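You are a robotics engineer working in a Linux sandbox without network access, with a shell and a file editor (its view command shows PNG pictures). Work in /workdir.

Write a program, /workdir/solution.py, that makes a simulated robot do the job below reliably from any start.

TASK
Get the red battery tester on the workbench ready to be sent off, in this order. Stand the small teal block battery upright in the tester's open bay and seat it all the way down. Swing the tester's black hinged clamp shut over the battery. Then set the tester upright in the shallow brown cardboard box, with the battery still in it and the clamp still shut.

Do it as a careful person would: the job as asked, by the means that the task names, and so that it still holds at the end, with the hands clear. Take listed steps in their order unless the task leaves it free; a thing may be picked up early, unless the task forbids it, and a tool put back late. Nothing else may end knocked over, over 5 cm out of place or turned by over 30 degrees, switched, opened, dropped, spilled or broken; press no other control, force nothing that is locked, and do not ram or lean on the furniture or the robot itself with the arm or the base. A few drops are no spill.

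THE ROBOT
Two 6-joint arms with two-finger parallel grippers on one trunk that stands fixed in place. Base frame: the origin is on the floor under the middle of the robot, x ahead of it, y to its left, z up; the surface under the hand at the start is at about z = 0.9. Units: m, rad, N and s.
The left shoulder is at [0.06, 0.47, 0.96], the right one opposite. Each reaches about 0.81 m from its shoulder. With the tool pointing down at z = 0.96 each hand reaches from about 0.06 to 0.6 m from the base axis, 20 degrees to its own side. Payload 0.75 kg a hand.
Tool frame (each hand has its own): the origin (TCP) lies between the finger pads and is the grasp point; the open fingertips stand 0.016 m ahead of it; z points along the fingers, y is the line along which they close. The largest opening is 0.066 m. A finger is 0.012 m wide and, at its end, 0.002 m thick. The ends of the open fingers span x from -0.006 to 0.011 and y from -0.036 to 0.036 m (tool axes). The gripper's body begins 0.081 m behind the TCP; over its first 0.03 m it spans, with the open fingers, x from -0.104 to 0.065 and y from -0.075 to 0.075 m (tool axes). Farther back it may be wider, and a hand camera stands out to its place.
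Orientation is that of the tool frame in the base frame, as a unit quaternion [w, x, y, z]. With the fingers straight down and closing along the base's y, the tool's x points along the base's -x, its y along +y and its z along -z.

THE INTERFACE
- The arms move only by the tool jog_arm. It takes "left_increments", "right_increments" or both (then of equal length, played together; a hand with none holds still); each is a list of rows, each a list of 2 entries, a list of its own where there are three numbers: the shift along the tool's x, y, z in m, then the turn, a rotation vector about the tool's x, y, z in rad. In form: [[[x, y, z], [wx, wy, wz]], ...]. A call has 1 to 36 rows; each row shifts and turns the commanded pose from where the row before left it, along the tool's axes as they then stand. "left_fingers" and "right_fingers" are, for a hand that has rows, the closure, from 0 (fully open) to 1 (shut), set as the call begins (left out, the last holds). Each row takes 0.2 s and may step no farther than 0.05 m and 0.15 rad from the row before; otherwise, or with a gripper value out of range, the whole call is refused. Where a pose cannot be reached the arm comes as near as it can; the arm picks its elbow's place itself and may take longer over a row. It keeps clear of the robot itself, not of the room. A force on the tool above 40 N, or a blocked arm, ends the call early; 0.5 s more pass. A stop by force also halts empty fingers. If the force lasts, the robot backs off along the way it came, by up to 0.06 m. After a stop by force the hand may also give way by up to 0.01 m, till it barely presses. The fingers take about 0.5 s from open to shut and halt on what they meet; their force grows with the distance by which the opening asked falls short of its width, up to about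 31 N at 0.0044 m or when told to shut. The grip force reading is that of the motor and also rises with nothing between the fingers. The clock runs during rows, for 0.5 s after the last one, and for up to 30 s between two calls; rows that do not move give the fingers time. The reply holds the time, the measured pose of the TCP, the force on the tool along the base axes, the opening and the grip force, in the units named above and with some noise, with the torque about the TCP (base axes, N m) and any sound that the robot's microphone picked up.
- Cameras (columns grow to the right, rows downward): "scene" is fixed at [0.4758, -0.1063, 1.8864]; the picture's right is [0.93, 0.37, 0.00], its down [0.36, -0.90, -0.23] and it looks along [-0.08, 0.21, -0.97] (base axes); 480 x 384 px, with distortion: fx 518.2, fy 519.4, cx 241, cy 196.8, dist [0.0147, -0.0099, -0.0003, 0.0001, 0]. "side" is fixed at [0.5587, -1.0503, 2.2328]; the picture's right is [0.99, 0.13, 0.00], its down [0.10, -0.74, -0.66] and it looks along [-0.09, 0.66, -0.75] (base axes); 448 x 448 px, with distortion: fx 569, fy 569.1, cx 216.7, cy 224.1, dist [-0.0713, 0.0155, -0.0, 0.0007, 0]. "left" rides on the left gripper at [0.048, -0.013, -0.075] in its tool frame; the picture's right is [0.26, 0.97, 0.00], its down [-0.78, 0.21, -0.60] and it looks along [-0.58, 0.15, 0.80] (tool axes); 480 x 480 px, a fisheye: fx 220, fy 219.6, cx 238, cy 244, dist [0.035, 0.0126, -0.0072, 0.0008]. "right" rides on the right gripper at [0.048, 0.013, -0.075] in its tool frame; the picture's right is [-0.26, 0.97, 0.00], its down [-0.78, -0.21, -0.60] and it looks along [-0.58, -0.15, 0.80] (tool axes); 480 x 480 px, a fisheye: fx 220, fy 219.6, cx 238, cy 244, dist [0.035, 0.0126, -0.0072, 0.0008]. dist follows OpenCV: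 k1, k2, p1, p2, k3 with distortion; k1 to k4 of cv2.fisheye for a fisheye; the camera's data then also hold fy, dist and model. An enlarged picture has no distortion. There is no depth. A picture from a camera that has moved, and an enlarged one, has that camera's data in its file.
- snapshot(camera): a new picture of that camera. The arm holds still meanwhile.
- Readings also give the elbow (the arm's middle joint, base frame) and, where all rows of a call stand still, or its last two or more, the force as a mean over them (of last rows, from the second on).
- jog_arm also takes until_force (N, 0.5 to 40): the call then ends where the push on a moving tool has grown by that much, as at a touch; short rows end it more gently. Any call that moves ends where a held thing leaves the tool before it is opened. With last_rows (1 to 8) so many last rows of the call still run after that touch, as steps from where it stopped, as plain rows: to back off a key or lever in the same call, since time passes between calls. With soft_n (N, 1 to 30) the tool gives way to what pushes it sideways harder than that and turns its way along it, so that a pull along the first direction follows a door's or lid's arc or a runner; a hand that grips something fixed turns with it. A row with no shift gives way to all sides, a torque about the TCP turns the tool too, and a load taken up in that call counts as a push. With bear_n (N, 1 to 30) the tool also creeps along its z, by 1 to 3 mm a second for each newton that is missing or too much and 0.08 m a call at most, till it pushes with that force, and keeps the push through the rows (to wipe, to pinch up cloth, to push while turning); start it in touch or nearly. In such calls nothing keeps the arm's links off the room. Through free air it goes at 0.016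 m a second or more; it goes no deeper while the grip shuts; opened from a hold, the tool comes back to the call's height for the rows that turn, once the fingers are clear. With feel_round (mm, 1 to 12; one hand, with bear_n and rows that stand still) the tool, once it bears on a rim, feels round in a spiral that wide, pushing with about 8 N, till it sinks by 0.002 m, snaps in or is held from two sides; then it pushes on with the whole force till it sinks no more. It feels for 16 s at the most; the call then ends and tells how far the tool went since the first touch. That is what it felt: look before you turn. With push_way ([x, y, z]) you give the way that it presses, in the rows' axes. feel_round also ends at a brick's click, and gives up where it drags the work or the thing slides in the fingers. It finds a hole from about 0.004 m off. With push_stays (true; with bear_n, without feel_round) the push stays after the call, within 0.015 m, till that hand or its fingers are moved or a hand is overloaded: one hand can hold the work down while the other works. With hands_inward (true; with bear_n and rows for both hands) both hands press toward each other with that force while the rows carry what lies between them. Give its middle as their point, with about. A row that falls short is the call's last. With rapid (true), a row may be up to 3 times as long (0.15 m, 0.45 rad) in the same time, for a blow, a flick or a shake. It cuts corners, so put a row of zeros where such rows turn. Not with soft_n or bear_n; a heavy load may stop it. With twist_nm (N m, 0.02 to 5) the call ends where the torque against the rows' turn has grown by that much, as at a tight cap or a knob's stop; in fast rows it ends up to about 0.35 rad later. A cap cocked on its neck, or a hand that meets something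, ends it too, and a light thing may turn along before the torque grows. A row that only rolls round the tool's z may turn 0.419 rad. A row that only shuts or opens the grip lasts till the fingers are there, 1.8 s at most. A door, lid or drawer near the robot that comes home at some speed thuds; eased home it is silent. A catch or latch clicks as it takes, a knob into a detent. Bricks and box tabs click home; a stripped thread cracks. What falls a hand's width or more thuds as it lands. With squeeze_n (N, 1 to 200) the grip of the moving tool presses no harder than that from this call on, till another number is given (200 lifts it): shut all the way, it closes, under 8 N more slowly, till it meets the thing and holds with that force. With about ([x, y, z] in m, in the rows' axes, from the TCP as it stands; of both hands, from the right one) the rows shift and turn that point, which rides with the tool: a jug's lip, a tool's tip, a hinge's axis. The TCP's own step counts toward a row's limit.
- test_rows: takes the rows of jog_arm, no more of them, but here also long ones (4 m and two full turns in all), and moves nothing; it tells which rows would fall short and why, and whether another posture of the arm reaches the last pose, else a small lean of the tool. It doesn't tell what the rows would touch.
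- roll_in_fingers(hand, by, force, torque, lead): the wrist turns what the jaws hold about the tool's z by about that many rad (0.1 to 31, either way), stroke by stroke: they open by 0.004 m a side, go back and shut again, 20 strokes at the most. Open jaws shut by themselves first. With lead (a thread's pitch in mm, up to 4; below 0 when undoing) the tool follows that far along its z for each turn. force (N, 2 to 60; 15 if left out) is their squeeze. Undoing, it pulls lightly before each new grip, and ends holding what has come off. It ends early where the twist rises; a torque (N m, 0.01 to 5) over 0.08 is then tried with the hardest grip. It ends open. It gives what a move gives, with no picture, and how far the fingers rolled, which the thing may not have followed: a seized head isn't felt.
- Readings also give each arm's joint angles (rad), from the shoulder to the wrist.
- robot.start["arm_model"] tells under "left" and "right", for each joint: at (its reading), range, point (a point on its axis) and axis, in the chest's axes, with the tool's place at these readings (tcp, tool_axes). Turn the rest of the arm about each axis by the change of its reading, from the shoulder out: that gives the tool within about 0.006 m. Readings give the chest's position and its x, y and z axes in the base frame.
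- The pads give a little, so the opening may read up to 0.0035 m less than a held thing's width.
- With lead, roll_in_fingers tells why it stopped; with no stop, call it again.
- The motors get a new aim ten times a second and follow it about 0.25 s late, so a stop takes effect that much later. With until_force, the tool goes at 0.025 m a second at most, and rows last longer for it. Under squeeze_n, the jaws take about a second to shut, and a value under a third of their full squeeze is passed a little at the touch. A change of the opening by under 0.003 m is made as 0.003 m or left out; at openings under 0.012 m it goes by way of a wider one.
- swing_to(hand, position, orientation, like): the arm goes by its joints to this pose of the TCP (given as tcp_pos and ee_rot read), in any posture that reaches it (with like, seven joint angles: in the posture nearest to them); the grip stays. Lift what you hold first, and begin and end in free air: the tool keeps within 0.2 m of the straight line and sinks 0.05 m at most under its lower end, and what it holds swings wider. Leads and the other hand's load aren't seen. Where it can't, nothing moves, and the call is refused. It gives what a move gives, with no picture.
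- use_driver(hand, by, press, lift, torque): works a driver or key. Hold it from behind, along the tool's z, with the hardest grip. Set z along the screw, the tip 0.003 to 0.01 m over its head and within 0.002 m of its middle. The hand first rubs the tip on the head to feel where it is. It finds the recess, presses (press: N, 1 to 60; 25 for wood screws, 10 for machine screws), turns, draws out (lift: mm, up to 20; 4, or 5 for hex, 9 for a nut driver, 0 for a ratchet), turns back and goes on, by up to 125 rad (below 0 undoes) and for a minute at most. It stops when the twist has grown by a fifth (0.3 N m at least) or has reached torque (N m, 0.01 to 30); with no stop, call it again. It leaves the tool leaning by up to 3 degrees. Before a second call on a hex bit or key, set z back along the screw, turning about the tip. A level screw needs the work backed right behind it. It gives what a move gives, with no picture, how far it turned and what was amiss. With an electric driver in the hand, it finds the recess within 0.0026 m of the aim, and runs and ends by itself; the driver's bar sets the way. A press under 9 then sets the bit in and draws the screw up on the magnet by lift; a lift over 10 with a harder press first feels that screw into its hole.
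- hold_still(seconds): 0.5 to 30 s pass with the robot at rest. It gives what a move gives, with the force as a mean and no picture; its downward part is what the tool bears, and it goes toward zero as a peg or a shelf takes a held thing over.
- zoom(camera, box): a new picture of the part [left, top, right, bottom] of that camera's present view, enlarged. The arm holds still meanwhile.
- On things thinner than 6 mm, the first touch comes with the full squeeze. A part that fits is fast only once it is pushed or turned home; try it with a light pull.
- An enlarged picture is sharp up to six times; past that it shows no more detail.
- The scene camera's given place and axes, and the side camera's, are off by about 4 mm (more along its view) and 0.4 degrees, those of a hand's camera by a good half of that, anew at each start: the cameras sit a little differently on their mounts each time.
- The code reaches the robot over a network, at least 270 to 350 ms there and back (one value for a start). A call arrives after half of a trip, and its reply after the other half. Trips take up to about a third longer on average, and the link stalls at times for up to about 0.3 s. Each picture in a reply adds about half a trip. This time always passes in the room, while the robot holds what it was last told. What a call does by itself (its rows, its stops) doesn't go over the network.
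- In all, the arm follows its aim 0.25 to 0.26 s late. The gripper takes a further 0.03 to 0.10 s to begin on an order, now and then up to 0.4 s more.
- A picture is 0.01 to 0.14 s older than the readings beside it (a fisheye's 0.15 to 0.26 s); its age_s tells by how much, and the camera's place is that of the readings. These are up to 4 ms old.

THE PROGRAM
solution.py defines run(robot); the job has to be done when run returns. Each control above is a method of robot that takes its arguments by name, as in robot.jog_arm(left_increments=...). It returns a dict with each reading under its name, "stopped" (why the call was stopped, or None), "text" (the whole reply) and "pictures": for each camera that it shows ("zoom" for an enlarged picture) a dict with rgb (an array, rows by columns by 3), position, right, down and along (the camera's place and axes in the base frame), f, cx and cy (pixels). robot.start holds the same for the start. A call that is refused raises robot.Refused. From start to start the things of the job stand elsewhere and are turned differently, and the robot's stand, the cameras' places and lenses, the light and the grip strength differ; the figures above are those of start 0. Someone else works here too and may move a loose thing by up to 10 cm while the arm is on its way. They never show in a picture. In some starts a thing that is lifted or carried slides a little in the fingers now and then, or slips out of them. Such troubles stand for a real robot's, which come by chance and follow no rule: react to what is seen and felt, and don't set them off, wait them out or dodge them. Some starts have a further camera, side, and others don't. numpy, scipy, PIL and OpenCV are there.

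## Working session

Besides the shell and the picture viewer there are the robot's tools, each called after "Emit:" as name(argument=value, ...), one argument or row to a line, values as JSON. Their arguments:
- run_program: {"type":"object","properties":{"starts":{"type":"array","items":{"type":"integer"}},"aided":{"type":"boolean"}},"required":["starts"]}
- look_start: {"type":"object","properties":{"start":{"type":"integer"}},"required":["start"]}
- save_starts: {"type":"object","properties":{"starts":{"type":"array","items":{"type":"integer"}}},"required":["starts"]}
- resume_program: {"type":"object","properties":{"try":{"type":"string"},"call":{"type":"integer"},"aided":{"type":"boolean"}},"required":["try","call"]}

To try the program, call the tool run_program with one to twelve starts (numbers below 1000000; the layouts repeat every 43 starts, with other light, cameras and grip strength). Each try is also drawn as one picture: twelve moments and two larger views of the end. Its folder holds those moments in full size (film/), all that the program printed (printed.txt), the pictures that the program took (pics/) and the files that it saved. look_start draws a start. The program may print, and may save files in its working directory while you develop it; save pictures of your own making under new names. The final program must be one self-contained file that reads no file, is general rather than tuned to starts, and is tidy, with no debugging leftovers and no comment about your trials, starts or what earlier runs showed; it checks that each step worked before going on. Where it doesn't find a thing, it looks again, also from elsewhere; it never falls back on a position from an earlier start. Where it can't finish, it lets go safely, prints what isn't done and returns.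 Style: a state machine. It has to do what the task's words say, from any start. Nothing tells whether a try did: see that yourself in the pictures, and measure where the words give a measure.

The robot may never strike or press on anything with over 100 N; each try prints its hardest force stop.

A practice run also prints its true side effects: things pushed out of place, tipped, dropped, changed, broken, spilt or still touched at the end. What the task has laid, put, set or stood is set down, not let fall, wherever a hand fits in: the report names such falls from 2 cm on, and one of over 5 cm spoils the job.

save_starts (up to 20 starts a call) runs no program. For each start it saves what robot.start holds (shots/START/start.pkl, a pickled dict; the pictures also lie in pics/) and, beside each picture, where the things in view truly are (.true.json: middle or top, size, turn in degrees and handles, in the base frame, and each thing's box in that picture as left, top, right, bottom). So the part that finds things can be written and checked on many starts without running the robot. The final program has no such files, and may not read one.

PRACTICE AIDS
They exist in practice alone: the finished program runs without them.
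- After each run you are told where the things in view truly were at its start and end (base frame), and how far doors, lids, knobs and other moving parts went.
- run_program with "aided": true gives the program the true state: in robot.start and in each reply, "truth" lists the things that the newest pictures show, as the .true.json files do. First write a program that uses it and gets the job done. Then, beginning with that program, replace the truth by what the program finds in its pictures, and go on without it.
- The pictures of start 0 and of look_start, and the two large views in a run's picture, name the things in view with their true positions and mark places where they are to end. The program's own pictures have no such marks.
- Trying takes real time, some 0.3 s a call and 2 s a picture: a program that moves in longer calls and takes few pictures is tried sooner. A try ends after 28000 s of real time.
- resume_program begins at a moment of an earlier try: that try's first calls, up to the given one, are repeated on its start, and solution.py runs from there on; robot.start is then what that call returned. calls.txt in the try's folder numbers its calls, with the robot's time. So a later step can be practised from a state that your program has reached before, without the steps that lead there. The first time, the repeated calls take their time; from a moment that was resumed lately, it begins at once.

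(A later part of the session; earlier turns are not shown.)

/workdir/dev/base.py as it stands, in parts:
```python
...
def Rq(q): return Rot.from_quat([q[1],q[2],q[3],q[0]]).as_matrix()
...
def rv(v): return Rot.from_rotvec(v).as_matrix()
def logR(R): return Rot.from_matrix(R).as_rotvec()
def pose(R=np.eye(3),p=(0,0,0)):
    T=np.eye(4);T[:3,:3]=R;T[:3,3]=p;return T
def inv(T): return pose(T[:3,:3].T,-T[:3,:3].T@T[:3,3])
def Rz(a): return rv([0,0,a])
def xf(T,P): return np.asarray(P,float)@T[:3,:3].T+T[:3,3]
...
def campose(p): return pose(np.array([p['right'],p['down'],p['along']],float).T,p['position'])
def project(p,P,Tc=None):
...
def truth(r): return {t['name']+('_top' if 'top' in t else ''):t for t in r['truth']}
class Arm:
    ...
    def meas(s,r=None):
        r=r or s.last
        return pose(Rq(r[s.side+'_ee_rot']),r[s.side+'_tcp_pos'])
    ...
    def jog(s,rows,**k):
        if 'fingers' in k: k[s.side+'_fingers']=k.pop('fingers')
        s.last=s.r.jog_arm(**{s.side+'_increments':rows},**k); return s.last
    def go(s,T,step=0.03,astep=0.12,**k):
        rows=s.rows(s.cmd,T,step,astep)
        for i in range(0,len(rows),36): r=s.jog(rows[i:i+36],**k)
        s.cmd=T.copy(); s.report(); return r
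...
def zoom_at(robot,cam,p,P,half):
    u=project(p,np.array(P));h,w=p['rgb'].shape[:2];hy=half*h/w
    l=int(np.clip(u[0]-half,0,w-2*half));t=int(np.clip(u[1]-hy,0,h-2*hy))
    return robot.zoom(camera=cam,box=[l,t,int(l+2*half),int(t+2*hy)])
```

View /workdir/pics/a.png

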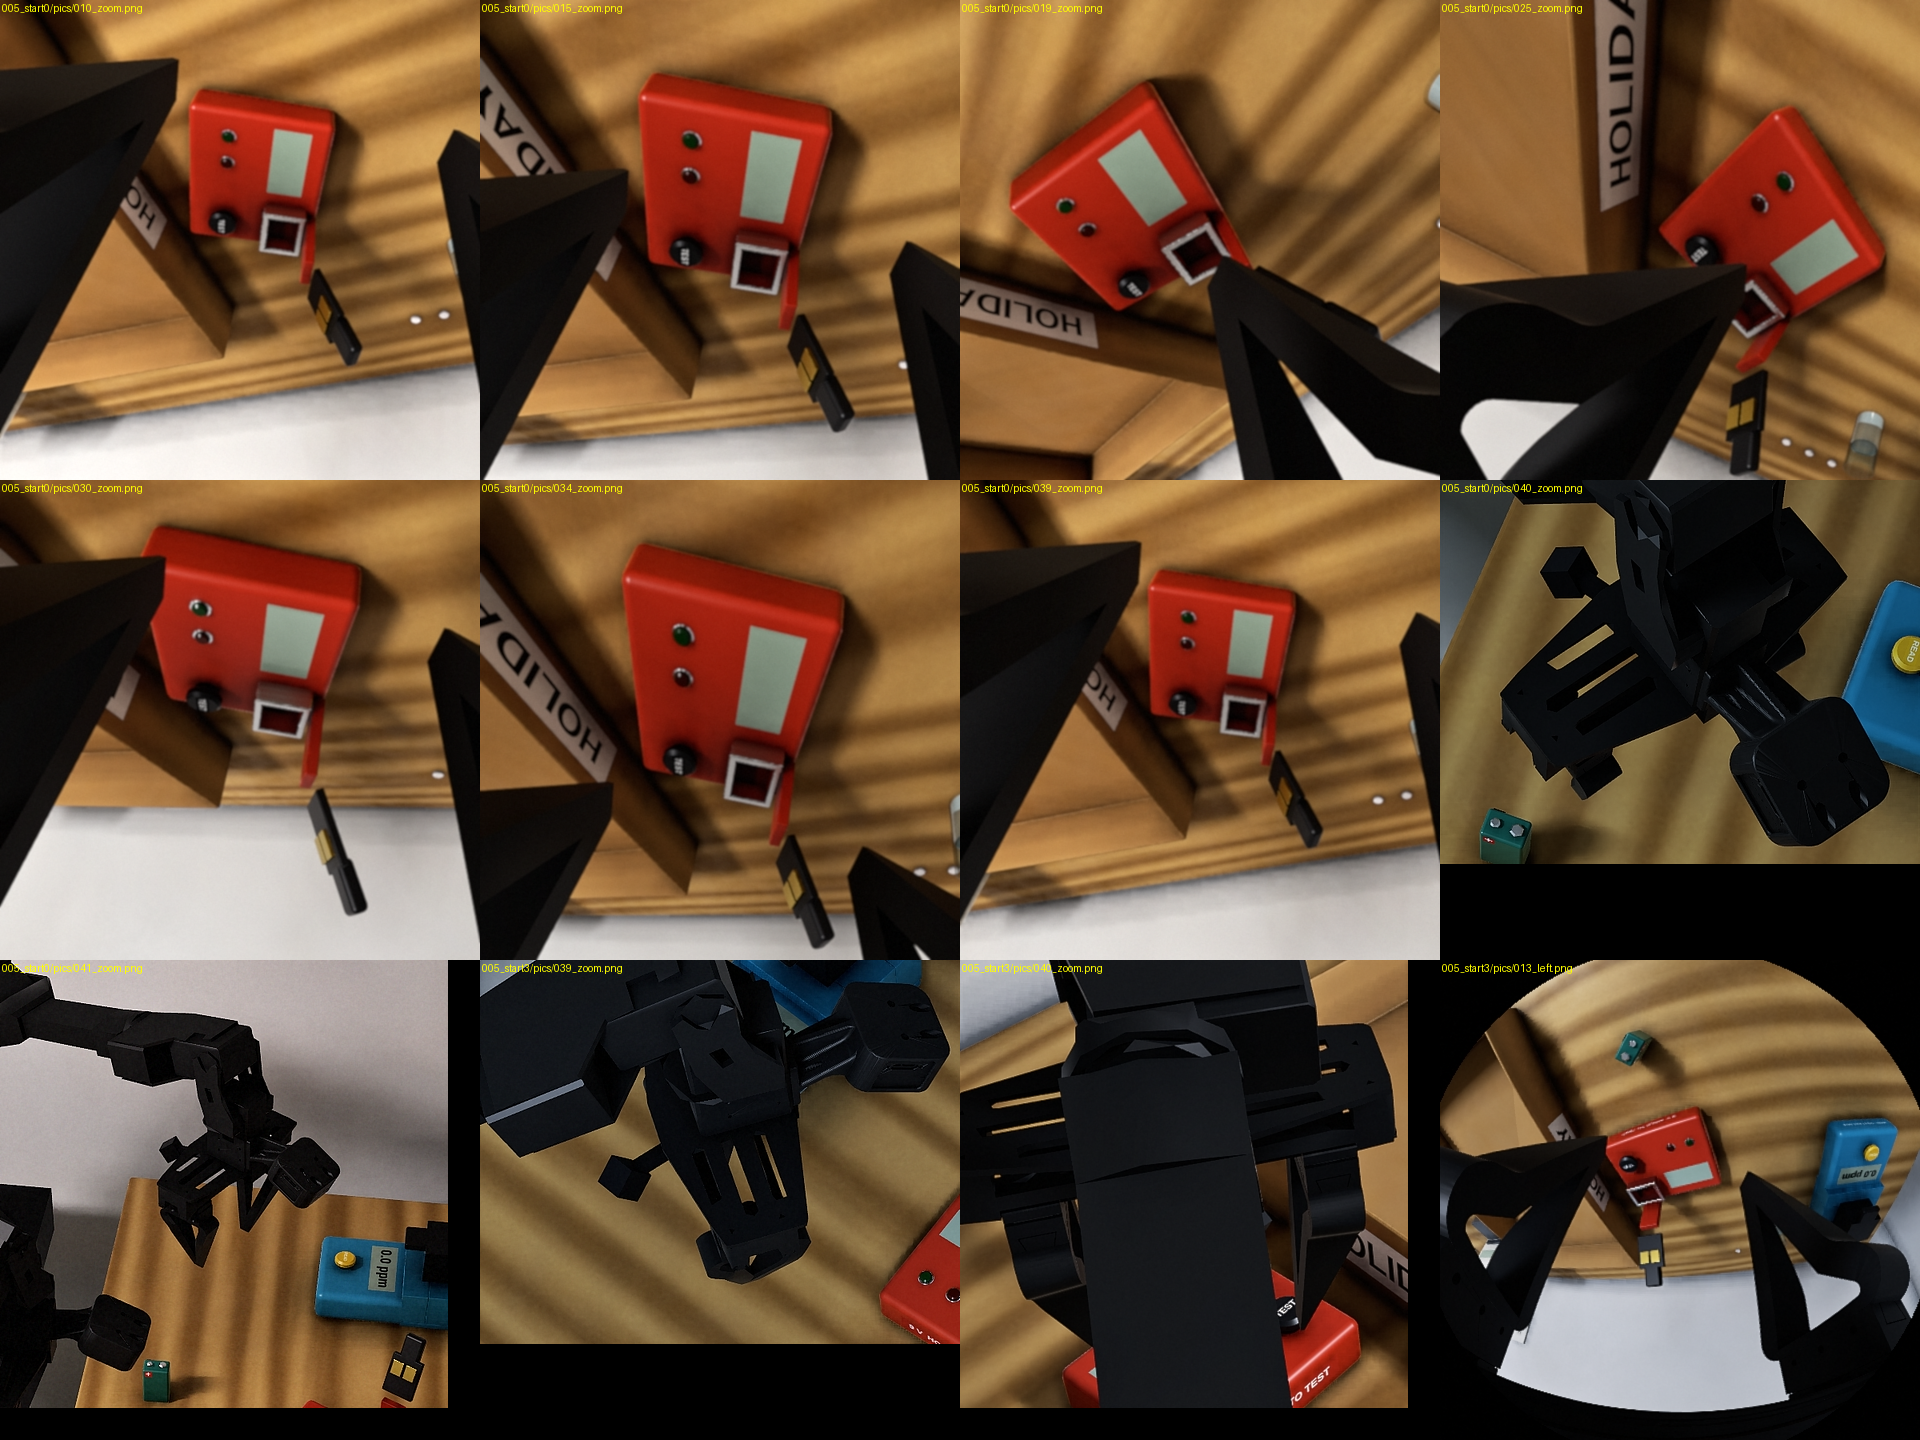

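```bash
cd /workdir; cat > dev/tri.py <<'E'
import sys,json;sys.path.insert(0,'dev')
from base import *
from scipy.optimize import least_squares
c1=json.load(open('runs/004_start0/pics/001_zoom.json'));c2=json.load(open('runs/004_start0/pics/002_zoom.json'))
pts={'d1':((212,86),(819,257)),'d2':((311,192),(927,298)),'d3':((263,236),(898,346)),'d4':((163,128),(787,292)),
'r1':((349,198),(958,292)),'r2':((421,275),(1039,329)),'r3':((362,329),(1001,376)),'r4':((288,250),(920,335)),
'p1':((399,177),(992,230)),'p2':((446,226),(1040,250)),'cb1':((400,161),(986,208)),'cb2':((460,226),(1054,241)),'cs1':((463,102),(1019,124)),'cs2':((526,168),(1082,151)),'t1':((514,81),(1046,84)),'t2':((551,119),(1087,97)),
'btn':((261,345),(921,403)),'led1':((122,202),(770,346)),'led2':((162,245),(814,368)),'g1':((451,126),(1014,143)),'g2':((451,168),(1029,182)),'g3':((479,197),(1058,197))}
TT=pose(Rz(np.radians(-27)),[0.547,0.135,0.9])
out={}
for k,(a,b) in pts.items():
    a=np.array(a)/1.3;b=(np.array(b)-[624,0])/1.3
    r=least_squares(lambda P:np.r_[project(c1,P)-a,project(c2,P)-b],[0.55,0.13,0.93])
    out[k]=xf(inv(TT),r.x)
off=(out['r1']+out['r2']+out['r3']+out['r4'])/4-[0.034,0.025,0];off[2]=out['d1'][2]-0.0303
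for k in out: print(k,np.round((out[k]-off)*1e3,1))
import glob
L=[]
for s in range(43):
    T={}
    for f in glob.glob(f'shots/{s}/pics/*.true.json'):
        for t in json.load(open(f))['things']: T[t['name']+('_top' if 'top' in t else '')]=t
    t=T['battery tester'];TT=inv(pose(Rz(np.radians(t['yaw'])),[*t['centre'][:2],0.9]));c=T['battery tester contact clamp']
    L.append([xf(TT,x) for x in (T['battery tester bay_top']['top'],c['centre'],c['handles'][0],c['pivot'],T.get('battery tester test button',c)['centre'])])
print(np.median(L,0)*1e3)
E
python3 dev/tri.py
```

```text
d1 [-50.9  34.7  30.3]
d2 [ 4.  32.1 39.6]
d3 [ 4.   9.8 29.6]
d4 [-51.1   9.4  30.4]
r1 [14.8 40.  42.8]
r2 [53.4 40.3 42.8]
r3 [53.5 10.2 41.1]
r4 [14.3  9.4 43.2]
p1 [22.4 48.5 77.8]
p2 [46.1 47.8 80.2]
cb1 [18.5 49.2 88.1]
cb2 [49.8 50.2 85.5]
cs1 [ 18.9  69.3 120.9]
cs2 [ 49.4  68.5 123. ]
t1 [ 24.8  80.5 138.4]
t2 [ 42.9  80.1 140.8]
btn [ 33.7 -21.8  41.5]
led1 [-40.  -21.7  31.1]
led2 [-18.2 -21.3  30.5]
g1 [ 22.   61.  118.5]
g2 [ 32.9  55.2 106.5]
g3 [ 46.5  55.8 104.9]
[[ 33.9708  24.9799  30.    ]
 [ 33.9388  65.1336 116.    ]
 [ 33.9225  74.5451 133.    ]
 [ -0.0749  53.0094  85.    ]
 [ 34.0281 -22.0438  38.    ]]
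```

```bash
cd /workdir; cat > dev/fit.py <<'E'
import sys;sys.path.insert(0,'dev')
from base import *
from scipy.ndimage import map_coordinates
EYE=np.eye(3)
def box_outline(lo,hi,r,eye,gap=0.003):
    """silhouette points of a rounded box seen from eye: P,D,N"""
    lo=np.array(lo)+r;hi=np.array(hi)-r;out=[]
    for a in range(3):
        b,c=(a+1)%3,(a+2)%3
        for sb in (-1,1):
            for sc in (-1,1):
                p=np.where(EYE[b]*sb+EYE[c]*sc>0,hi,lo)
                v=(p-eye)*(1-EYE[a]);d=np.linalg.norm(v);v=v/d
                for s in (-1,1):
                    n=s*np.cross(EYE[a],v)*np.sqrt(1-min(1,(r/d)**2))-v*r/d
                    if n[b]*sb>0.02 and n[c]*sc>0.02:
                        k=max(2,int((hi[a]-lo[a])/gap));t=(np.arange(k)+.5)/k*(hi[a]-lo[a])
                        out.append(np.c_[p+n*r+t[:,None]*EYE[a],np.tile(np.r_[EYE[a],n],(k,1))])
    return np.vstack(out) if out else np.zeros((0,9))
def rect(cx,cy,hx,hy,z,gap=0.002):
    out=[]
    for a,h,g in ((0,hx,hy),(1,hy,hx)):
        k=max(2,int(2*(h-0.001)/gap));t=np.linspace(-h+0.0015,h-0.0015,k)
        for s in (-1,1):
            n=EYE[1-a]*s
            out.append(np.c_[np.array([cx,cy,z])+n*g+t[:,None]*EYE[a],np.tile(np.r_[EYE[a],n],(k,1))])
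    return np.vstack(out)
def circle(cx,cy,r,z,k=12):
    a=np.arange(k)*2*np.pi/k;n=np.c_[np.cos(a),np.sin(a),0*a]
    return np.c_[[cx,cy,z]+r*n,-n[:,1],n[:,0],0*a,n]
def hidden(P,eye,boxes):
    h=np.zeros(len(P),bool);d=eye-P;d=np.where(abs(d)<1e-9,1e-9,d);L=np.linalg.norm(d,axis=1)
    for lo,hi in boxes:
        a=(np.array(lo)-P)/d;b=(np.array(hi)-P)/d
        t0=np.minimum(a,b).max(1);t1=np.maximum(a,b).min(1)
        h|=(t1>np.maximum(t0,0.002/L))&(t0<1)
    return h
PAR=dict(hx=60,hy=50,h=30,r=4,dx=-23.5,dy=22,dhx=27.5,dhy=12.5,dz=30.3,rx=19.5,ry=15.5,rz=42.5,ix=16,iy=12,px=12,py0=42,py1=48,pz=79,br=9,bz=42)
def tester_edges(eye,par=PAR):
    p={k:v*1e-3 for k,v in par.items()}
    body=([-p['hx'],-p['hy'],0],[p['hx'],p['hy'],p['h']])
    post=([.034-p['px'],p['py0'],.028],[.034+p['px'],p['py1'],p['pz']])
    col=([.034-p['rx'],.025-p['ry'],.03],[.034+p['rx'],.025+p['ry'],p['rz']-.0005])
    btn=([.026,-.03,.03],[.042,-.014,.041])
    shr=lambda b,m:(np.array(b[0])+m,np.array(b[1])-m)
    out=[]
    def add(E,ch,occ,back=()):
        E=E[~hidden(E[:,:3],eye,occ)]
        if back: E=E[~hidden(E[:,:3]+(E[:,:3]-eye)/np.linalg.norm(E[:,:3]-eye,axis=1)[:,None]*0.2,eye,back)]
        out.append(np.c_[E,np.full(len(E),ch)])
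    add(box_outline(*body,p['r'],eye),0,[],[post,col,btn])
    add(box_outline(*post,0.0005,eye),0,[],[shr(body,-0.001),col])
    add(rect(p['dx'],p['dy'],p['dhx'],p['dhy'],p['dz']),1,[post,col])
    add(rect(.034,.025,p['rx'],p['ry'],p['rz']),2,[post])
    E=rect(.034,.025,p['ix'],p['iy'],p['rz']);E[:,6:9]*=-1
    add(E,2,[post])
    return np.vstack(out)
def channels(rgb):
    I=cv2.GaussianBlur(rgb.astype(np.float32),(0,0),0.8);R,G,B=I[...,0],I[...,1],I[...,2]
    return [R-1.5*G,G-0.3*R,B]
def match(pic,ch,T,E,L):
    """T: object in camera frame"""
    I4=np.eye(4);u=project(pic,xf(T,E[:,:3]),I4);t=project(pic,xf(T,E[:,:3]+1e-4*E[:,3:6]),I4)-u
    o=project(pic,xf(T,E[:,:3]+1e-4*E[:,6:9]),I4)-u
    t/=np.linalg.norm(t,axis=1)[:,None];n=np.c_[-t[:,1],t[:,0]];n*=np.sign((n*o).sum(1))[:,None]
    s=np.arange(-L-1,L+1.01,0.5);Q=u[:,None,None]+n[:,None,None]*s[None,:,None,None]+t[:,None,None]*np.array([-1.5,0,1.5])[None,None,:,None]
    prof=np.zeros((len(E),len(s)))
    for c in np.unique(E[:,9]).astype(int):
        m=E[:,9]==c;prof[m]=map_coordinates(ch[c],[Q[m][...,1],Q[m][...,0]],order=1,cval=np.nan).mean(2)
    g=prof[:,:-2]-prof[:,2:];s=s[1:-1];ok=np.isfinite(g).all(1);g=np.nan_to_num(g)
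    k=np.argmax(g[:,1:-1]*np.exp(-0.5*(s[1:-1]/L)**2),1)+1;i=np.arange(len(E))
    w=np.clip(g-0.6*g[i,k][:,None],0,None)*(abs(s[None]-s[k][:,None])<=2.5)
    d=(w*s).sum(1)/(w.sum(1)+1e-9)
    ok&=g[i,k]>3
    return u+n*d[:,None],n,ok,g[i,k]
def step(T,x,c=np.zeros(3)): return T@pose(rv(x[3:]),x[:3])
def fit(pic,T,edges,Ls=(14,10,6,4,3,3),ch=None):
    ch=ch or channels(pic['rgb']);I4=np.eye(4)
    for L in Ls:
        E=edges(inv(T)[:3,3]);q,n,ok,g=match(pic,ch,T,E,L);E,q,n=E[ok],q[ok],n[ok]
        for it in range(4):
            res=lambda T:((project(pic,xf(T,E[:,:3]),I4)-q)*n).sum(1)
            r=res(T);J=np.array([(res(step(T,e*1e-5))-r)/1e-5 for e in np.eye(6)]).T
            w=1/(1+(r/(L/5))**2)
            T=step(T,-np.linalg.solve(J.T@(J*w[:,None])+np.eye(6)*1,J.T@(w*r)))
    return T,res(T),E,q,n
def draw(pic,T,E,q=None,sc=2):
    im=cv2.resize(pic['rgb'],None,fx=sc,fy=sc,interpolation=cv2.INTER_CUBIC)
    for u in project(pic,xf(T,E[:,:3]),np.eye(4)): cv2.circle(im,tuple(np.round((u+.5)*sc-.5).astype(int).tolist()),1,(0,255,255),-1)
    return im
E
cat > dev/cal1.py <<'E'
from fit import *
import glob
from scipy.optimize import least_squares
def init(pic,T):
    # shift in the picture so that the red blob matches
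    R,G,B=[pic['rgb'][...,i].astype(float) for i in range(3)];m=(R>2.5*G)&(R>50)
    best=None;ch=channels(pic['rgb'])
    g=np.mgrid[-.06:.06:30j,-.05:.05:25j].reshape(2,-1).T;g=g[~((g[:,0]<.004)&(g[:,0]>-.051)&(g[:,1]>.0095)&(g[:,1]<.0345))]
    u=project(pic,xf(T,np.c_[g,np.full(len(g),.03)]),np.eye(4))
    t=np.zeros(m.shape,np.float32)
    for a in u: cv2.circle(t,(int(a[0]),int(a[1])),4,1,-1)
    import scipy.signal as ss
    c=ss.fftconvolve(m.astype(float),t[::-1,::-1],'same');y,x=np.unravel_index(c.argmax(),c.shape);dx,dy=x-m.shape[1]//2,y-m.shape[0]//2
    T=T.copy();T[:3,3]+=np.array([dx,dy,0])/pic['f']*T[2,3];return T
D=[];ims=[]
for f in sorted(glob.glob('runs/005*/log.pkl')):
    for r in pickle.load(open(f,'rb')):
        if r['tag'] not in('scene','side','leftzoom'):continue
        t=truth(r).get('battery tester') or t
        TT=pose(Rz(np.radians(t['yaw'])),[*t['centre'][:2],0.9]);pic=r['pictures']['zoom']
        T=init(pic,inv(campose(pic))@TT)
        T,res,E,q,n=fit(pic,T,tester_edges,(25,20,14,10,6,4,3,3))
        C=TT@inv(T);N=campose(pic)
        s=f"{r['tag']} f{pic['f']:.0f} n{len(res)} med {np.median(abs(res)):.2f} cam dp {np.round((C[:3,3]-N[:3,3])*1e3,1)} rot {np.round(np.degrees(logR(C[:3,:3]@N[:3,:3].T)),2)}"
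        if r['tag']=='leftzoom':
            M=pose(Rq(r['arm']['left_ee_rot']),r['arm']['left_tcp_pos']);Mt=C@inv(N)@M
            s+=f" tcp dp {np.round((Mt[:3,3]-M[:3,3])*1e3,1)} rot tool {np.round(np.degrees(logR(M[:3,:3].T@Mt[:3,:3])),2)}"
        print(s);D.append((pic,T));ims.append(draw(pic,T,E))
pickle.dump(D,open('dev/D.pkl','wb'))
from PIL import Image
M=Image.new('RGB',(1920,1920))
for k,i in enumerate([0,1,3,6]): M.paste(Image.fromarray(ims[i]),(960*(k%2),960*(k//2)))
M.save('pics/a.png')
E
PYTHONPATH=dev python3 dev/cal1.py
```

```text
Traceback (most recent call last):
  File "/workdir/dev/cal1.py", line 1, in <module>
    from fit import *
  File "/workdir/dev/fit.py", line 2, in <module>
    from base import *
  File "/workdir/dev/base.py", line 1, in <module>
    import numpy as np, pickle, cv2
ModuleNotFoundError: No module named 'cv2'
```

View /workdir/pics/a.png

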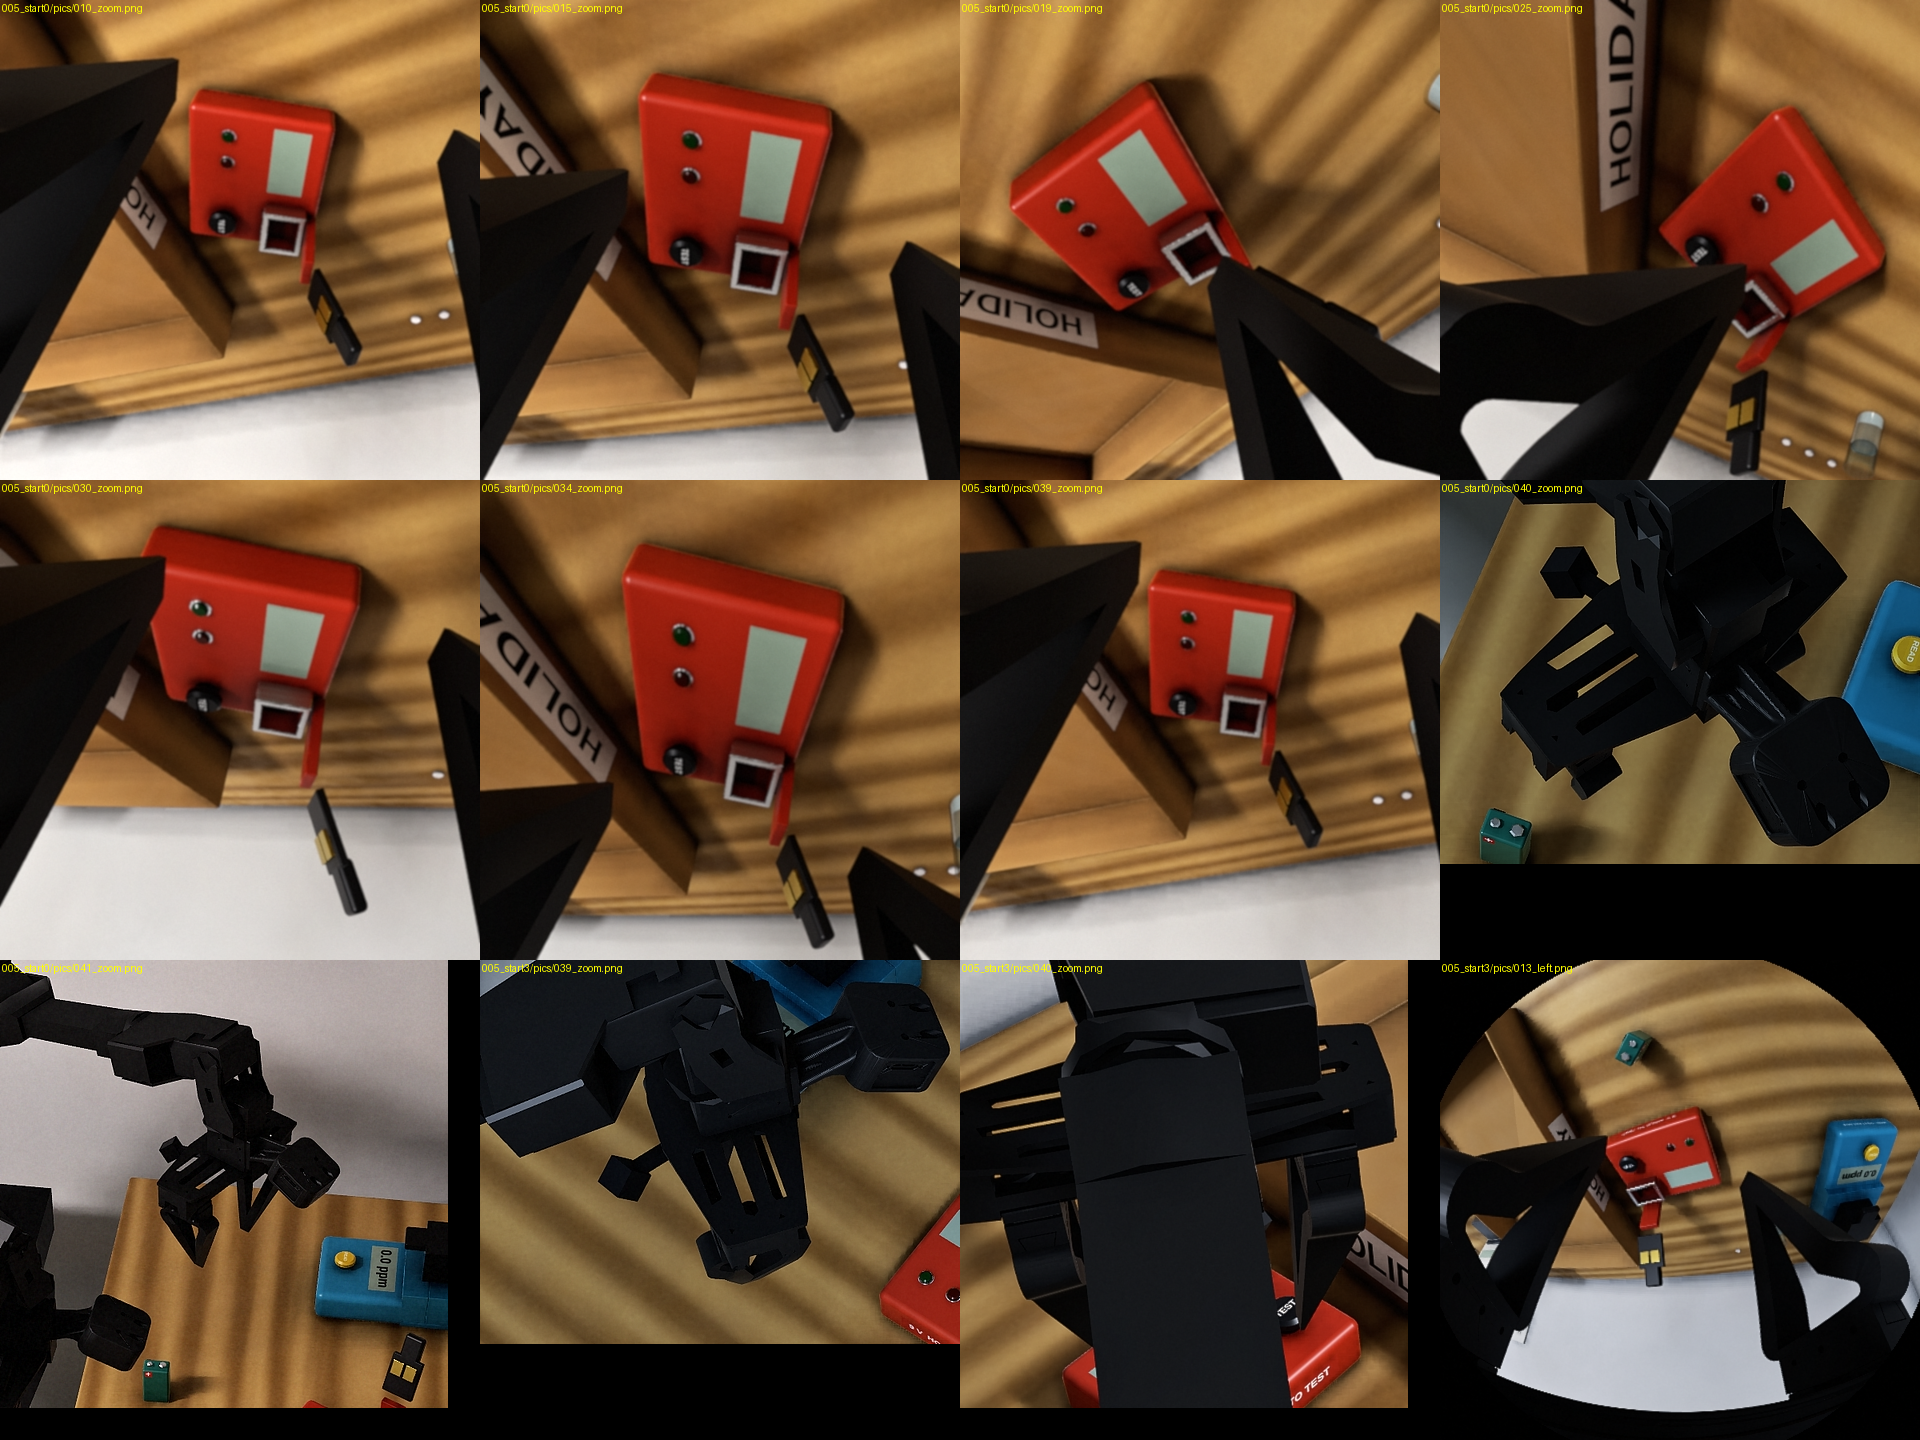

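```bash
cd /workdir; python3 dev/cal1.py
```

```text
scene f2264 n335 med 0.54 cam dp [-10.   -4.5   3.7] rot [ 0.28 -1.05  0.12]
side f3178 n338 med 0.65 cam dp [-26.4 -27.1 -10. ] rot [ 0.75 -0.74 -0.33]
leftzoom f437 n346 med 0.52 cam dp [ 7.3 -3.4 14.5] rot [0.03 1.26 0.36] tcp dp [ 5.7 -3.1 13.5] rot tool [ 0.66  1.07 -0.37]
leftzoom f441 n346 med 0.53 cam dp [ 5.3  0.2 11.3] rot [-0.76  1.31  0.48] tcp dp [ 4.  -0.1 10.3] rot tool [ 1.23  0.67 -0.75]
leftzoom f421 n275 med 0.48 cam dp [-1.5 -2.   6.9] rot [-0.8  -0.26  1.35] tcp dp [-0.  -2.   7.7] rot tool [-0.3  -0.64 -1.42]
leftzoom f366 n306 med 0.56 cam dp [ 4.9 -4.8 11.9] rot [0.13 1.39 0.75] tcp dp [ 3.1 -3.9 10.6] rot tool [-0.53  1.21 -0.87]
leftzoom f442 n167 med 0.62 cam dp [ 24.  -11.9   7.8] rot [-1.78 -0.19  1.5 ] tcp dp [ 24.8 -11.7   8.8] rot tool [ 0.75 -1.14 -1.89]
leftzoom f395 n166 med 0.63 cam dp [17.3 -5.8  5.4] rot [-2.52 -0.72  1.26] tcp dp [18.5 -6.1  7.7] rot tool [ 0.92 -2.   -1.91]
leftzoom f436 n346 med 0.54 cam dp [ 7.7 -1.7 14.2] rot [-0.26  1.4   0.35] tcp dp [ 6.  -1.7 13.1] rot tool [ 0.98  1.03 -0.36]
scene f2109 n358 med 0.55 cam dp [-26.6   6.8  -4.2] rot [-0.27 -1.4  -0.28]
side f2826 n262 med 0.85 cam dp [14.1 14.  -6.7] rot [-0.48  0.2  -1.24]
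leftzoom f437 n352 med 0.51 cam dp [  4.9 -18.4  11.1] rot [4.19 2.37 4.2 ] tcp dp [ 2.5 -9.6  8.5] rot tool [-2.3   4.21 -4.21]
leftzoom f440 n350 med 0.68 cam dp [  6.8 -15.7  10.5] rot [3.87 3.2  4.05] tcp dp [ 4.5 -7.3  6.1] rot tool [-2.42  4.75 -3.64]
leftzoom f422 n351 med 0.59 cam dp [ 2.6 -6.8  5.1] rot [2.11 2.23 2.83] tcp dp [ 2.4 -2.8  2. ] rot tool [ 1.31  2.93 -2.67]
leftzoom f364 n207 med 0.15 cam dp [0.8 0.6 2. ] rot [1.12 1.19 2.74] tcp dp [-1.4  4.4  1.3] rot tool [-1.74  0.48 -2.63]
leftzoom f442 n134 med 1.50 cam dp [ 12.8 -30.3  23.9] rot [12.2  -0.17  2.68] tcp dp [ 13.9 -15.9  19.8] rot tool [-10.7    6.31   1.39]
leftzoom f393 n351 med 0.56 cam dp [  5.4 -13.7   9. ] rot [2.89 3.44 3.73] tcp dp [ 4.5 -6.9  3.4] rot tool [-2.35  4.44 -2.97]
leftzoom f436 n352 med 0.55 cam dp [  5.  -17.5  10.9] rot [4.04 2.34 4.08] tcp dp [ 2.7 -9.   8.3] rot tool [-2.21  4.1  -4.09]
```

```bash
cd /workdir; cat > dev/cal2.py <<'E'
from fit import *
import fit as F
D=pickle.load(open('dev/D.pkl','rb'));D=[list(d) for i,d in enumerate(D) if i not in(15,)]
par={k:v+0.0137 for k,v in PAR.items()};par['hx']=60.01;par['hy']=50.01;par['h']=30.01
free=['r','dx','dy','dhx','dhy','dz','rx','ry','rz','ix','iy','px','py0','py1','pz']
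CH=[channels(d[0]['rgb']) for d in D]
for it in range(6):
    H=np.zeros((len(free),)*2);b=np.zeros(len(free));meds=[]
    for d,ch in zip(D,CH):
        pic,T=d;ed=lambda e,p=par:tester_edges(e,p)
        T,_,_,_,_=fit(pic,T,ed,(5,4),ch);d[1]=T;eye=inv(T)[:3,3]
        E=ed(eye);q,n,ok,g=match(pic,ch,T,E,4)
        res=lambda T,E:((project(pic,xf(T,E[:,:3]),np.eye(4))-q)*n).sum(1)
        r=res(T,E);Jp=np.array([(res(step(T,e*1e-5),E)-r)/1e-5 for e in np.eye(6)]).T;J=[]
        for k in free:
            E2=tester_edges(eye,dict(par,**{k:par[k]+1e-5}));J.append((res(T,E2)-r)/1e-5)
        J=np.array(J).T;w=ok/(1+(r/.6)**2);meds.append(np.median(abs(r[ok])))
        J=J-Jp@np.linalg.solve(Jp.T@(Jp*w[:,None]),Jp.T@(J*w[:,None]))
        H+=J.T@(J*w[:,None]);b+=J.T@(w*r)
    x=-np.linalg.solve(H+np.eye(len(free))*.5,b)
    for k,v in zip(free,x):par[k]+=v
print({k:round(float(v),2) for k,v in par.items()},np.round(meds,2))
from PIL import Image
M=Image.new('RGB',(1920,960))
for k,i in enumerate([1,6]): M.paste(Image.fromarray(draw(*D[i],tester_edges(inv(D[i][1])[:3,3],par))),(960*(k%2),960*(k//2)))
M.save('pics/a.png')
E
python3 dev/cal2.py
```

```text
{'hx': 60.01, 'hy': 50.01, 'h': 30.01, 'r': 5.12, 'dx': -24.21, 'dy': 22.22, 'dhx': 27.73, 'dhy': 13.26, 'dz': 30.71, 'rx': 20.2, 'ry': 16.05, 'rz': 43.84, 'ix': 16.07, 'iy': 11.98, 'px': 11.96, 'py0': 43.14, 'py1': 49.69, 'pz': 79.68, 'br': 9.01, 'bz': 42.01} [0.22 0.17 0.31 0.25 0.26 0.24 0.64 0.33 0.33 0.16 0.2  0.16 0.19 0.17 0.09 0.2  0.13]
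```

View /workdir/pics/a.png

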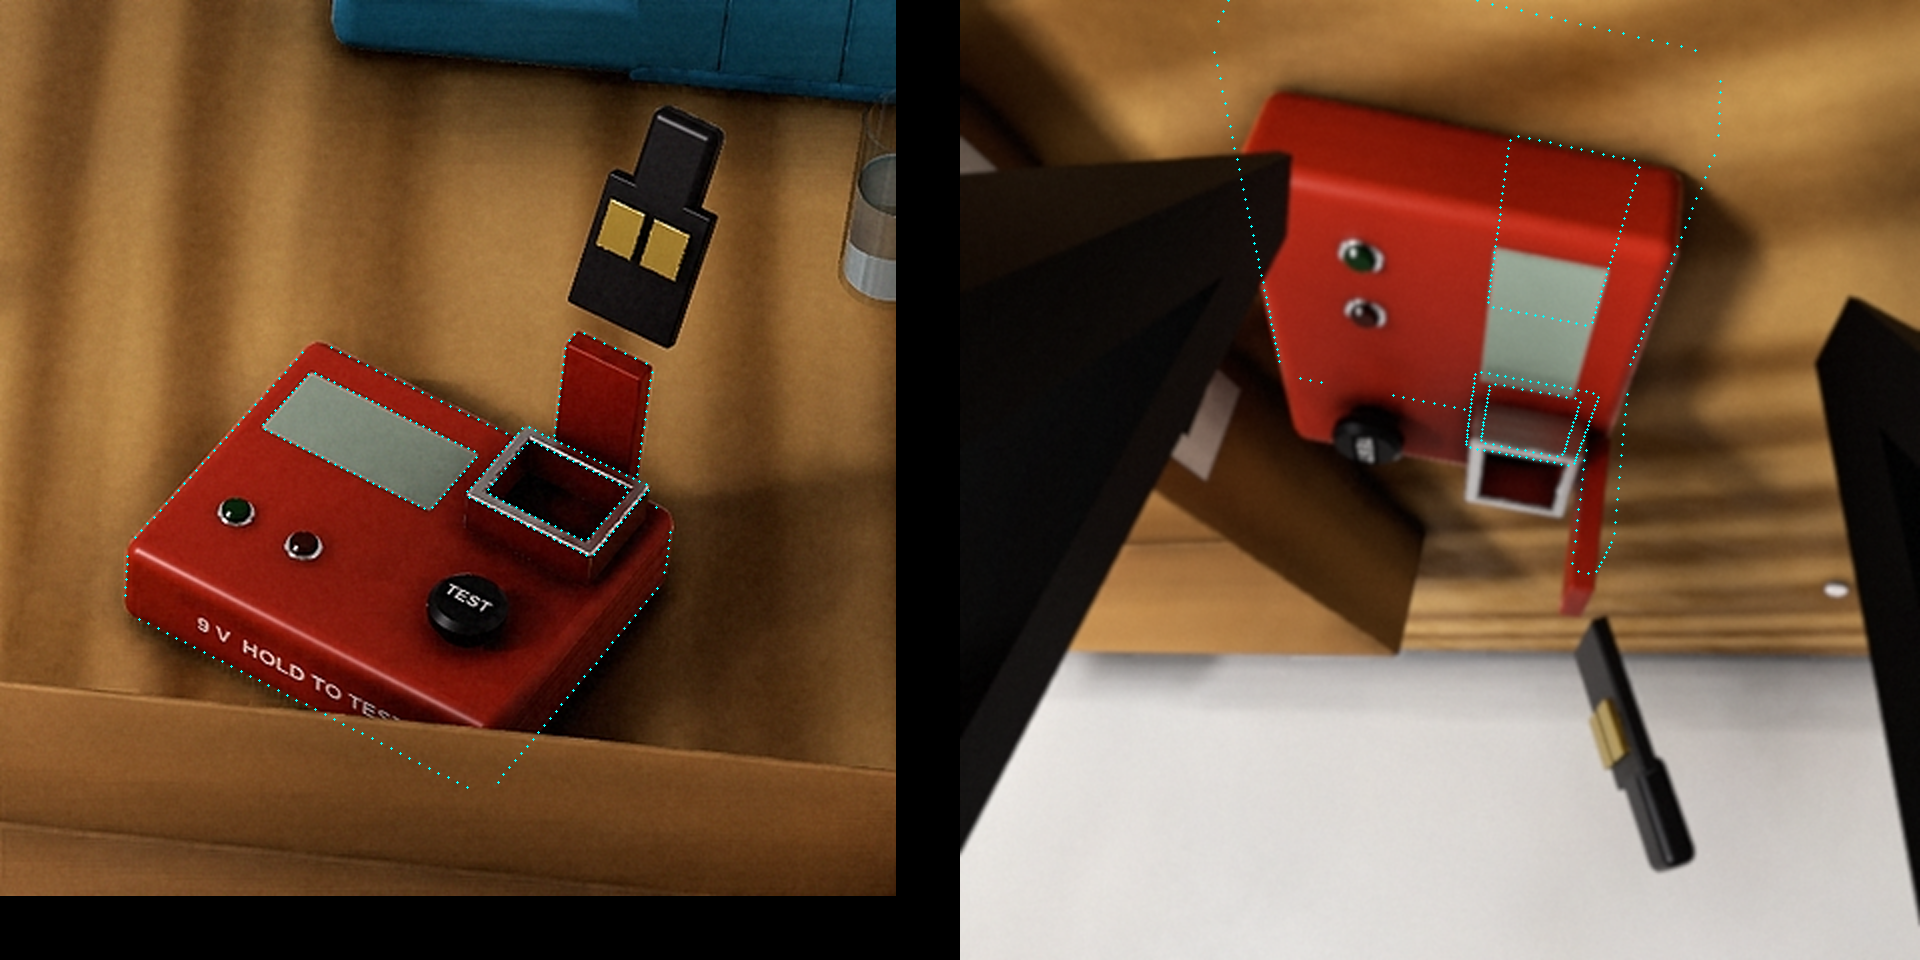

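```bash
cd /workdir; sed -i "s/^PAR=.*/PAR=dict(hx=60,hy=50,h=30,r=5,dx=-24.1,dy=22.1,dhx=27.7,dhy=13.2,dz=30.6,rx=20.2,ry=16.1,rz=43.8,ix=16,iy=12,px=12,py0=43.1,py1=49.6,pz=79.5,br=9,bz=42)/" dev/fit.py
cat > dev/e2.py <<'E'
def run(robot):
    s=robot.start;log=[]
    def keep(r,tag):
        r=dict(r);r['tag']=tag;r['arm']=dict(A.last,pictures=None);log.append(r)
    A=Arm(robot);sc=s['pictures']['scene']
    for f in (0,0.4,0.7,1):
        A.jog([[[0,0,0],[0,0,0]]]*4,fingers=f);print(f,A.last['left_opening'],A.last['left_finger_force'])
        keep(robot.snapshot(camera='left'),'f');keep(robot.zoom(camera='left',box=[120,120,360,360]),'fz')
    P=np.array([0.58,0.12,1.12]);v=sc['position']-P;v/=np.linalg.norm(v)
    z=np.array([0.83,-0.55,0]);z-=v*(z@v);z/=np.linalg.norm(z)
    R=np.c_[-v,np.cross(z,-v),z]
    for roll,f in ((0,0),(0,1),(np.pi/2,0)):
        A.go(pose(R@Rz(roll),P),fingers=f);A.jog([[[0,0,0],[0,0,0]]]*3)
        keep(zoom_at(robot,'scene',sc,xf(A.meas(),[0,0,-0.06]),95),'g')
    pickle.dump(log,open('log.pkl','wb'))
E
cat dev/base.py dev/e2.py > solution.py
```

```text
(no output)
```

Emit:
run_program(
  starts=[0],
)

```text
start 0: the program ran to its end; ended at 28 s after 21 calls; force stops 0; side effects: none; picture: runs/006_start0/film.png
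truly, at the start (base frame, m): block battery middle [0.361, 0.215, 0.924], turned -178.0 degrees; battery tester bay top [0.589, 0.142, 0.93], turned -117.0 degrees; battery tester contact clamp middle [0.607, 0.177, 1.016], turned to 115.0 degrees (shut 0.0, open 115.0); battery tester middle [0.547, 0.135, 0.939], turned -27.0 degrees; ornament box top [0.5, -0.1, 0.904], turned -180.0 degrees; ornament box middle [0.5, -0.1, 0.93], turned -180.0 degrees; battery tester test button middle [0.567, 0.1, 0.938], slid to -0.0 (shut 0.0, open 0.004); pool water tester read button middle [0.537, 0.4, 0.943], slid to -0.0 (shut 0.0, open 0.004); pool water tester light cap middle [0.637, 0.4, 0.973], turned to -0.0 degrees (shut 0.0, open 110.0)
truly, at the end (base frame, m): block battery middle [0.361, 0.215, 0.924], turned -178.0 degrees; battery tester bay top [0.589, 0.142, 0.93], turned -117.0 degrees; battery tester contact clamp middle [0.607, 0.177, 1.016], turned to 115.0 degrees (shut 0.0, open 115.0); battery tester middle [0.547, 0.135, 0.939], turned -27.0 degrees; ornament box top [0.5, -0.1, 0.904], turned -180.0 degrees; battery tester test button middle [0.567, 0.1, 0.938], slid to -0.0 (shut 0.0, open 0.004); test vial middle [0.68, 0.28, 0.931], turned -180.0 degrees; test tablet middle [0.78, 0.22, 0.902], turned -180.0 degrees; ornament box middle [0.5, -0.1, 0.93], turned -180.0 degrees; pool water tester light cap middle [0.637, 0.4, 0.973], turned to -0.0 degrees (shut 0.0, open 110.0); test tablet middle [0.78, 0.25, 0.902], turned -180.0 degrees; pool water tester read button middle [0.537, 0.4, 0.943], slid to -0.0 (shut 0.0, open 0.004); test tablet middle [0.78, 0.28, 0.902], turned -180.0 degrees; pool water tester middle [0.6, 0.4, 0.922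], turned -90.0 degrees; battery drawer middle [0.497, 0.3, 0.742], slid to 0.0 (shut 0.0, open 0.4); date label printer power switch middle [0.721, -0.292, 1.024], turned to -0.0 degrees (shut 0.0, open 36.0)
truly, parts that move: battery tester contact clamp turns from 0 (shut) to 115 (open) degrees: 115 at the start, 115 to 115 on the way, 115 at the end; battery tester test button slides from 0 (shut) to 4 (open) mm: -0 at the start, -0 to -0 on the way, -0 at the end; pool water tester read button slides from 0 (shut) to 4 (open) mm: -0 at the start, -0 to -0 on the way, -0 at the end; pool water tester light cap turns from 0 (shut) to 110 (open) degrees: -0 at the start, -0 to -0 on the way, -0 at the end; battery drawer slides from 0 (shut) to 400 (open) mm: 0 at the start, 0 to 0 on the way, 0 at the end; date label printer power switch turns from 0 (shut) to 36 (open) degrees: -0 at the start, -0 to -0 on the way, -0 at the end
0 0.066 0.0
0.4 0.0401 0.0
0.7 0.0199 0.0
1 0.0 24.2
 t 16.0 p [0.5783 0.1215 1.1205] err mm [-1.7  1.5  0.5] deg [-0.   1.1  0.1] F [-15.2, 9.3, -1.8] op 0.066 0.1 q [0.602, 0.286, 0.0, 1.618, -3.023, 0.276, 2.73]  
 t 19.6 p [0.5803 0.1215 1.1209] err mm [0.3 1.5 0.9] deg [-0.   0.6  0.2] F [-8.6, 6.8, -0.2] op 0.0 22.2 q [0.6, 0.291, 0.0, 1.613, -3.023, 0.281, 2.723]  
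 t 25.4 p [0.5792 0.12   1.122 ] err mm [-0.8  0.   2. ] deg [-0.7  0.3 -0.2] F [3.4, -3.9, 4.8] op 0.066 0.2 q [0.602, 0.293, 0.0, 1.614, -3.049, 0.295, 1.187]
```

```bash
cd /workdir; cat > dev/v2.py <<'E'
from fit import *
from PIL import Image
L=pickle.load(open('runs/006_start0/log.pkl','rb'));ims=[]
for r in L:
    if r['tag']!='g':continue
    pic=r['pictures']['zoom'];M=pose(Rq(r['arm']['left_ee_rot']),r['arm']['left_tcp_pos']);k=len(ims)
    a,b=np.meshgrid(np.arange(-.12,.12,.0004),np.arange(-.2,.04,.0004))
    P=np.stack([0*a,a,b],-1) if k<2 else np.stack([a,0*a,b],-1)
    u=project(pic,xf(M,P)).astype(np.float32);im=cv2.remap(pic['rgb'],u[...,0],u[...,1],cv2.INTER_LINEAR)
    im=(255*(im/255.)**.55).astype(np.uint8)
    for i in range(0,600,50):
        im[i,::3]=(0,255,255);im[::3,i]=(0,255,255)
        cv2.putText(im,str(int(i*.4-120)),(i,10),0,.35,(255,0,0));cv2.putText(im,str(int(i*.4-200)),(0,i),0,.35,(255,0,0))
    ims.append(im)
z=[cv2.resize((255*(r['pictures'].get('zoom',r['pictures'].get('left'))['rgb']/255.)**.6).astype(np.uint8),(450,450)) for r in L if r['tag']=='fz']
Image.fromarray(np.vstack([np.hstack(ims),np.hstack(z)])).save('pics/a.png')
E
python3 dev/v2.py
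```

```text
(no output)
```

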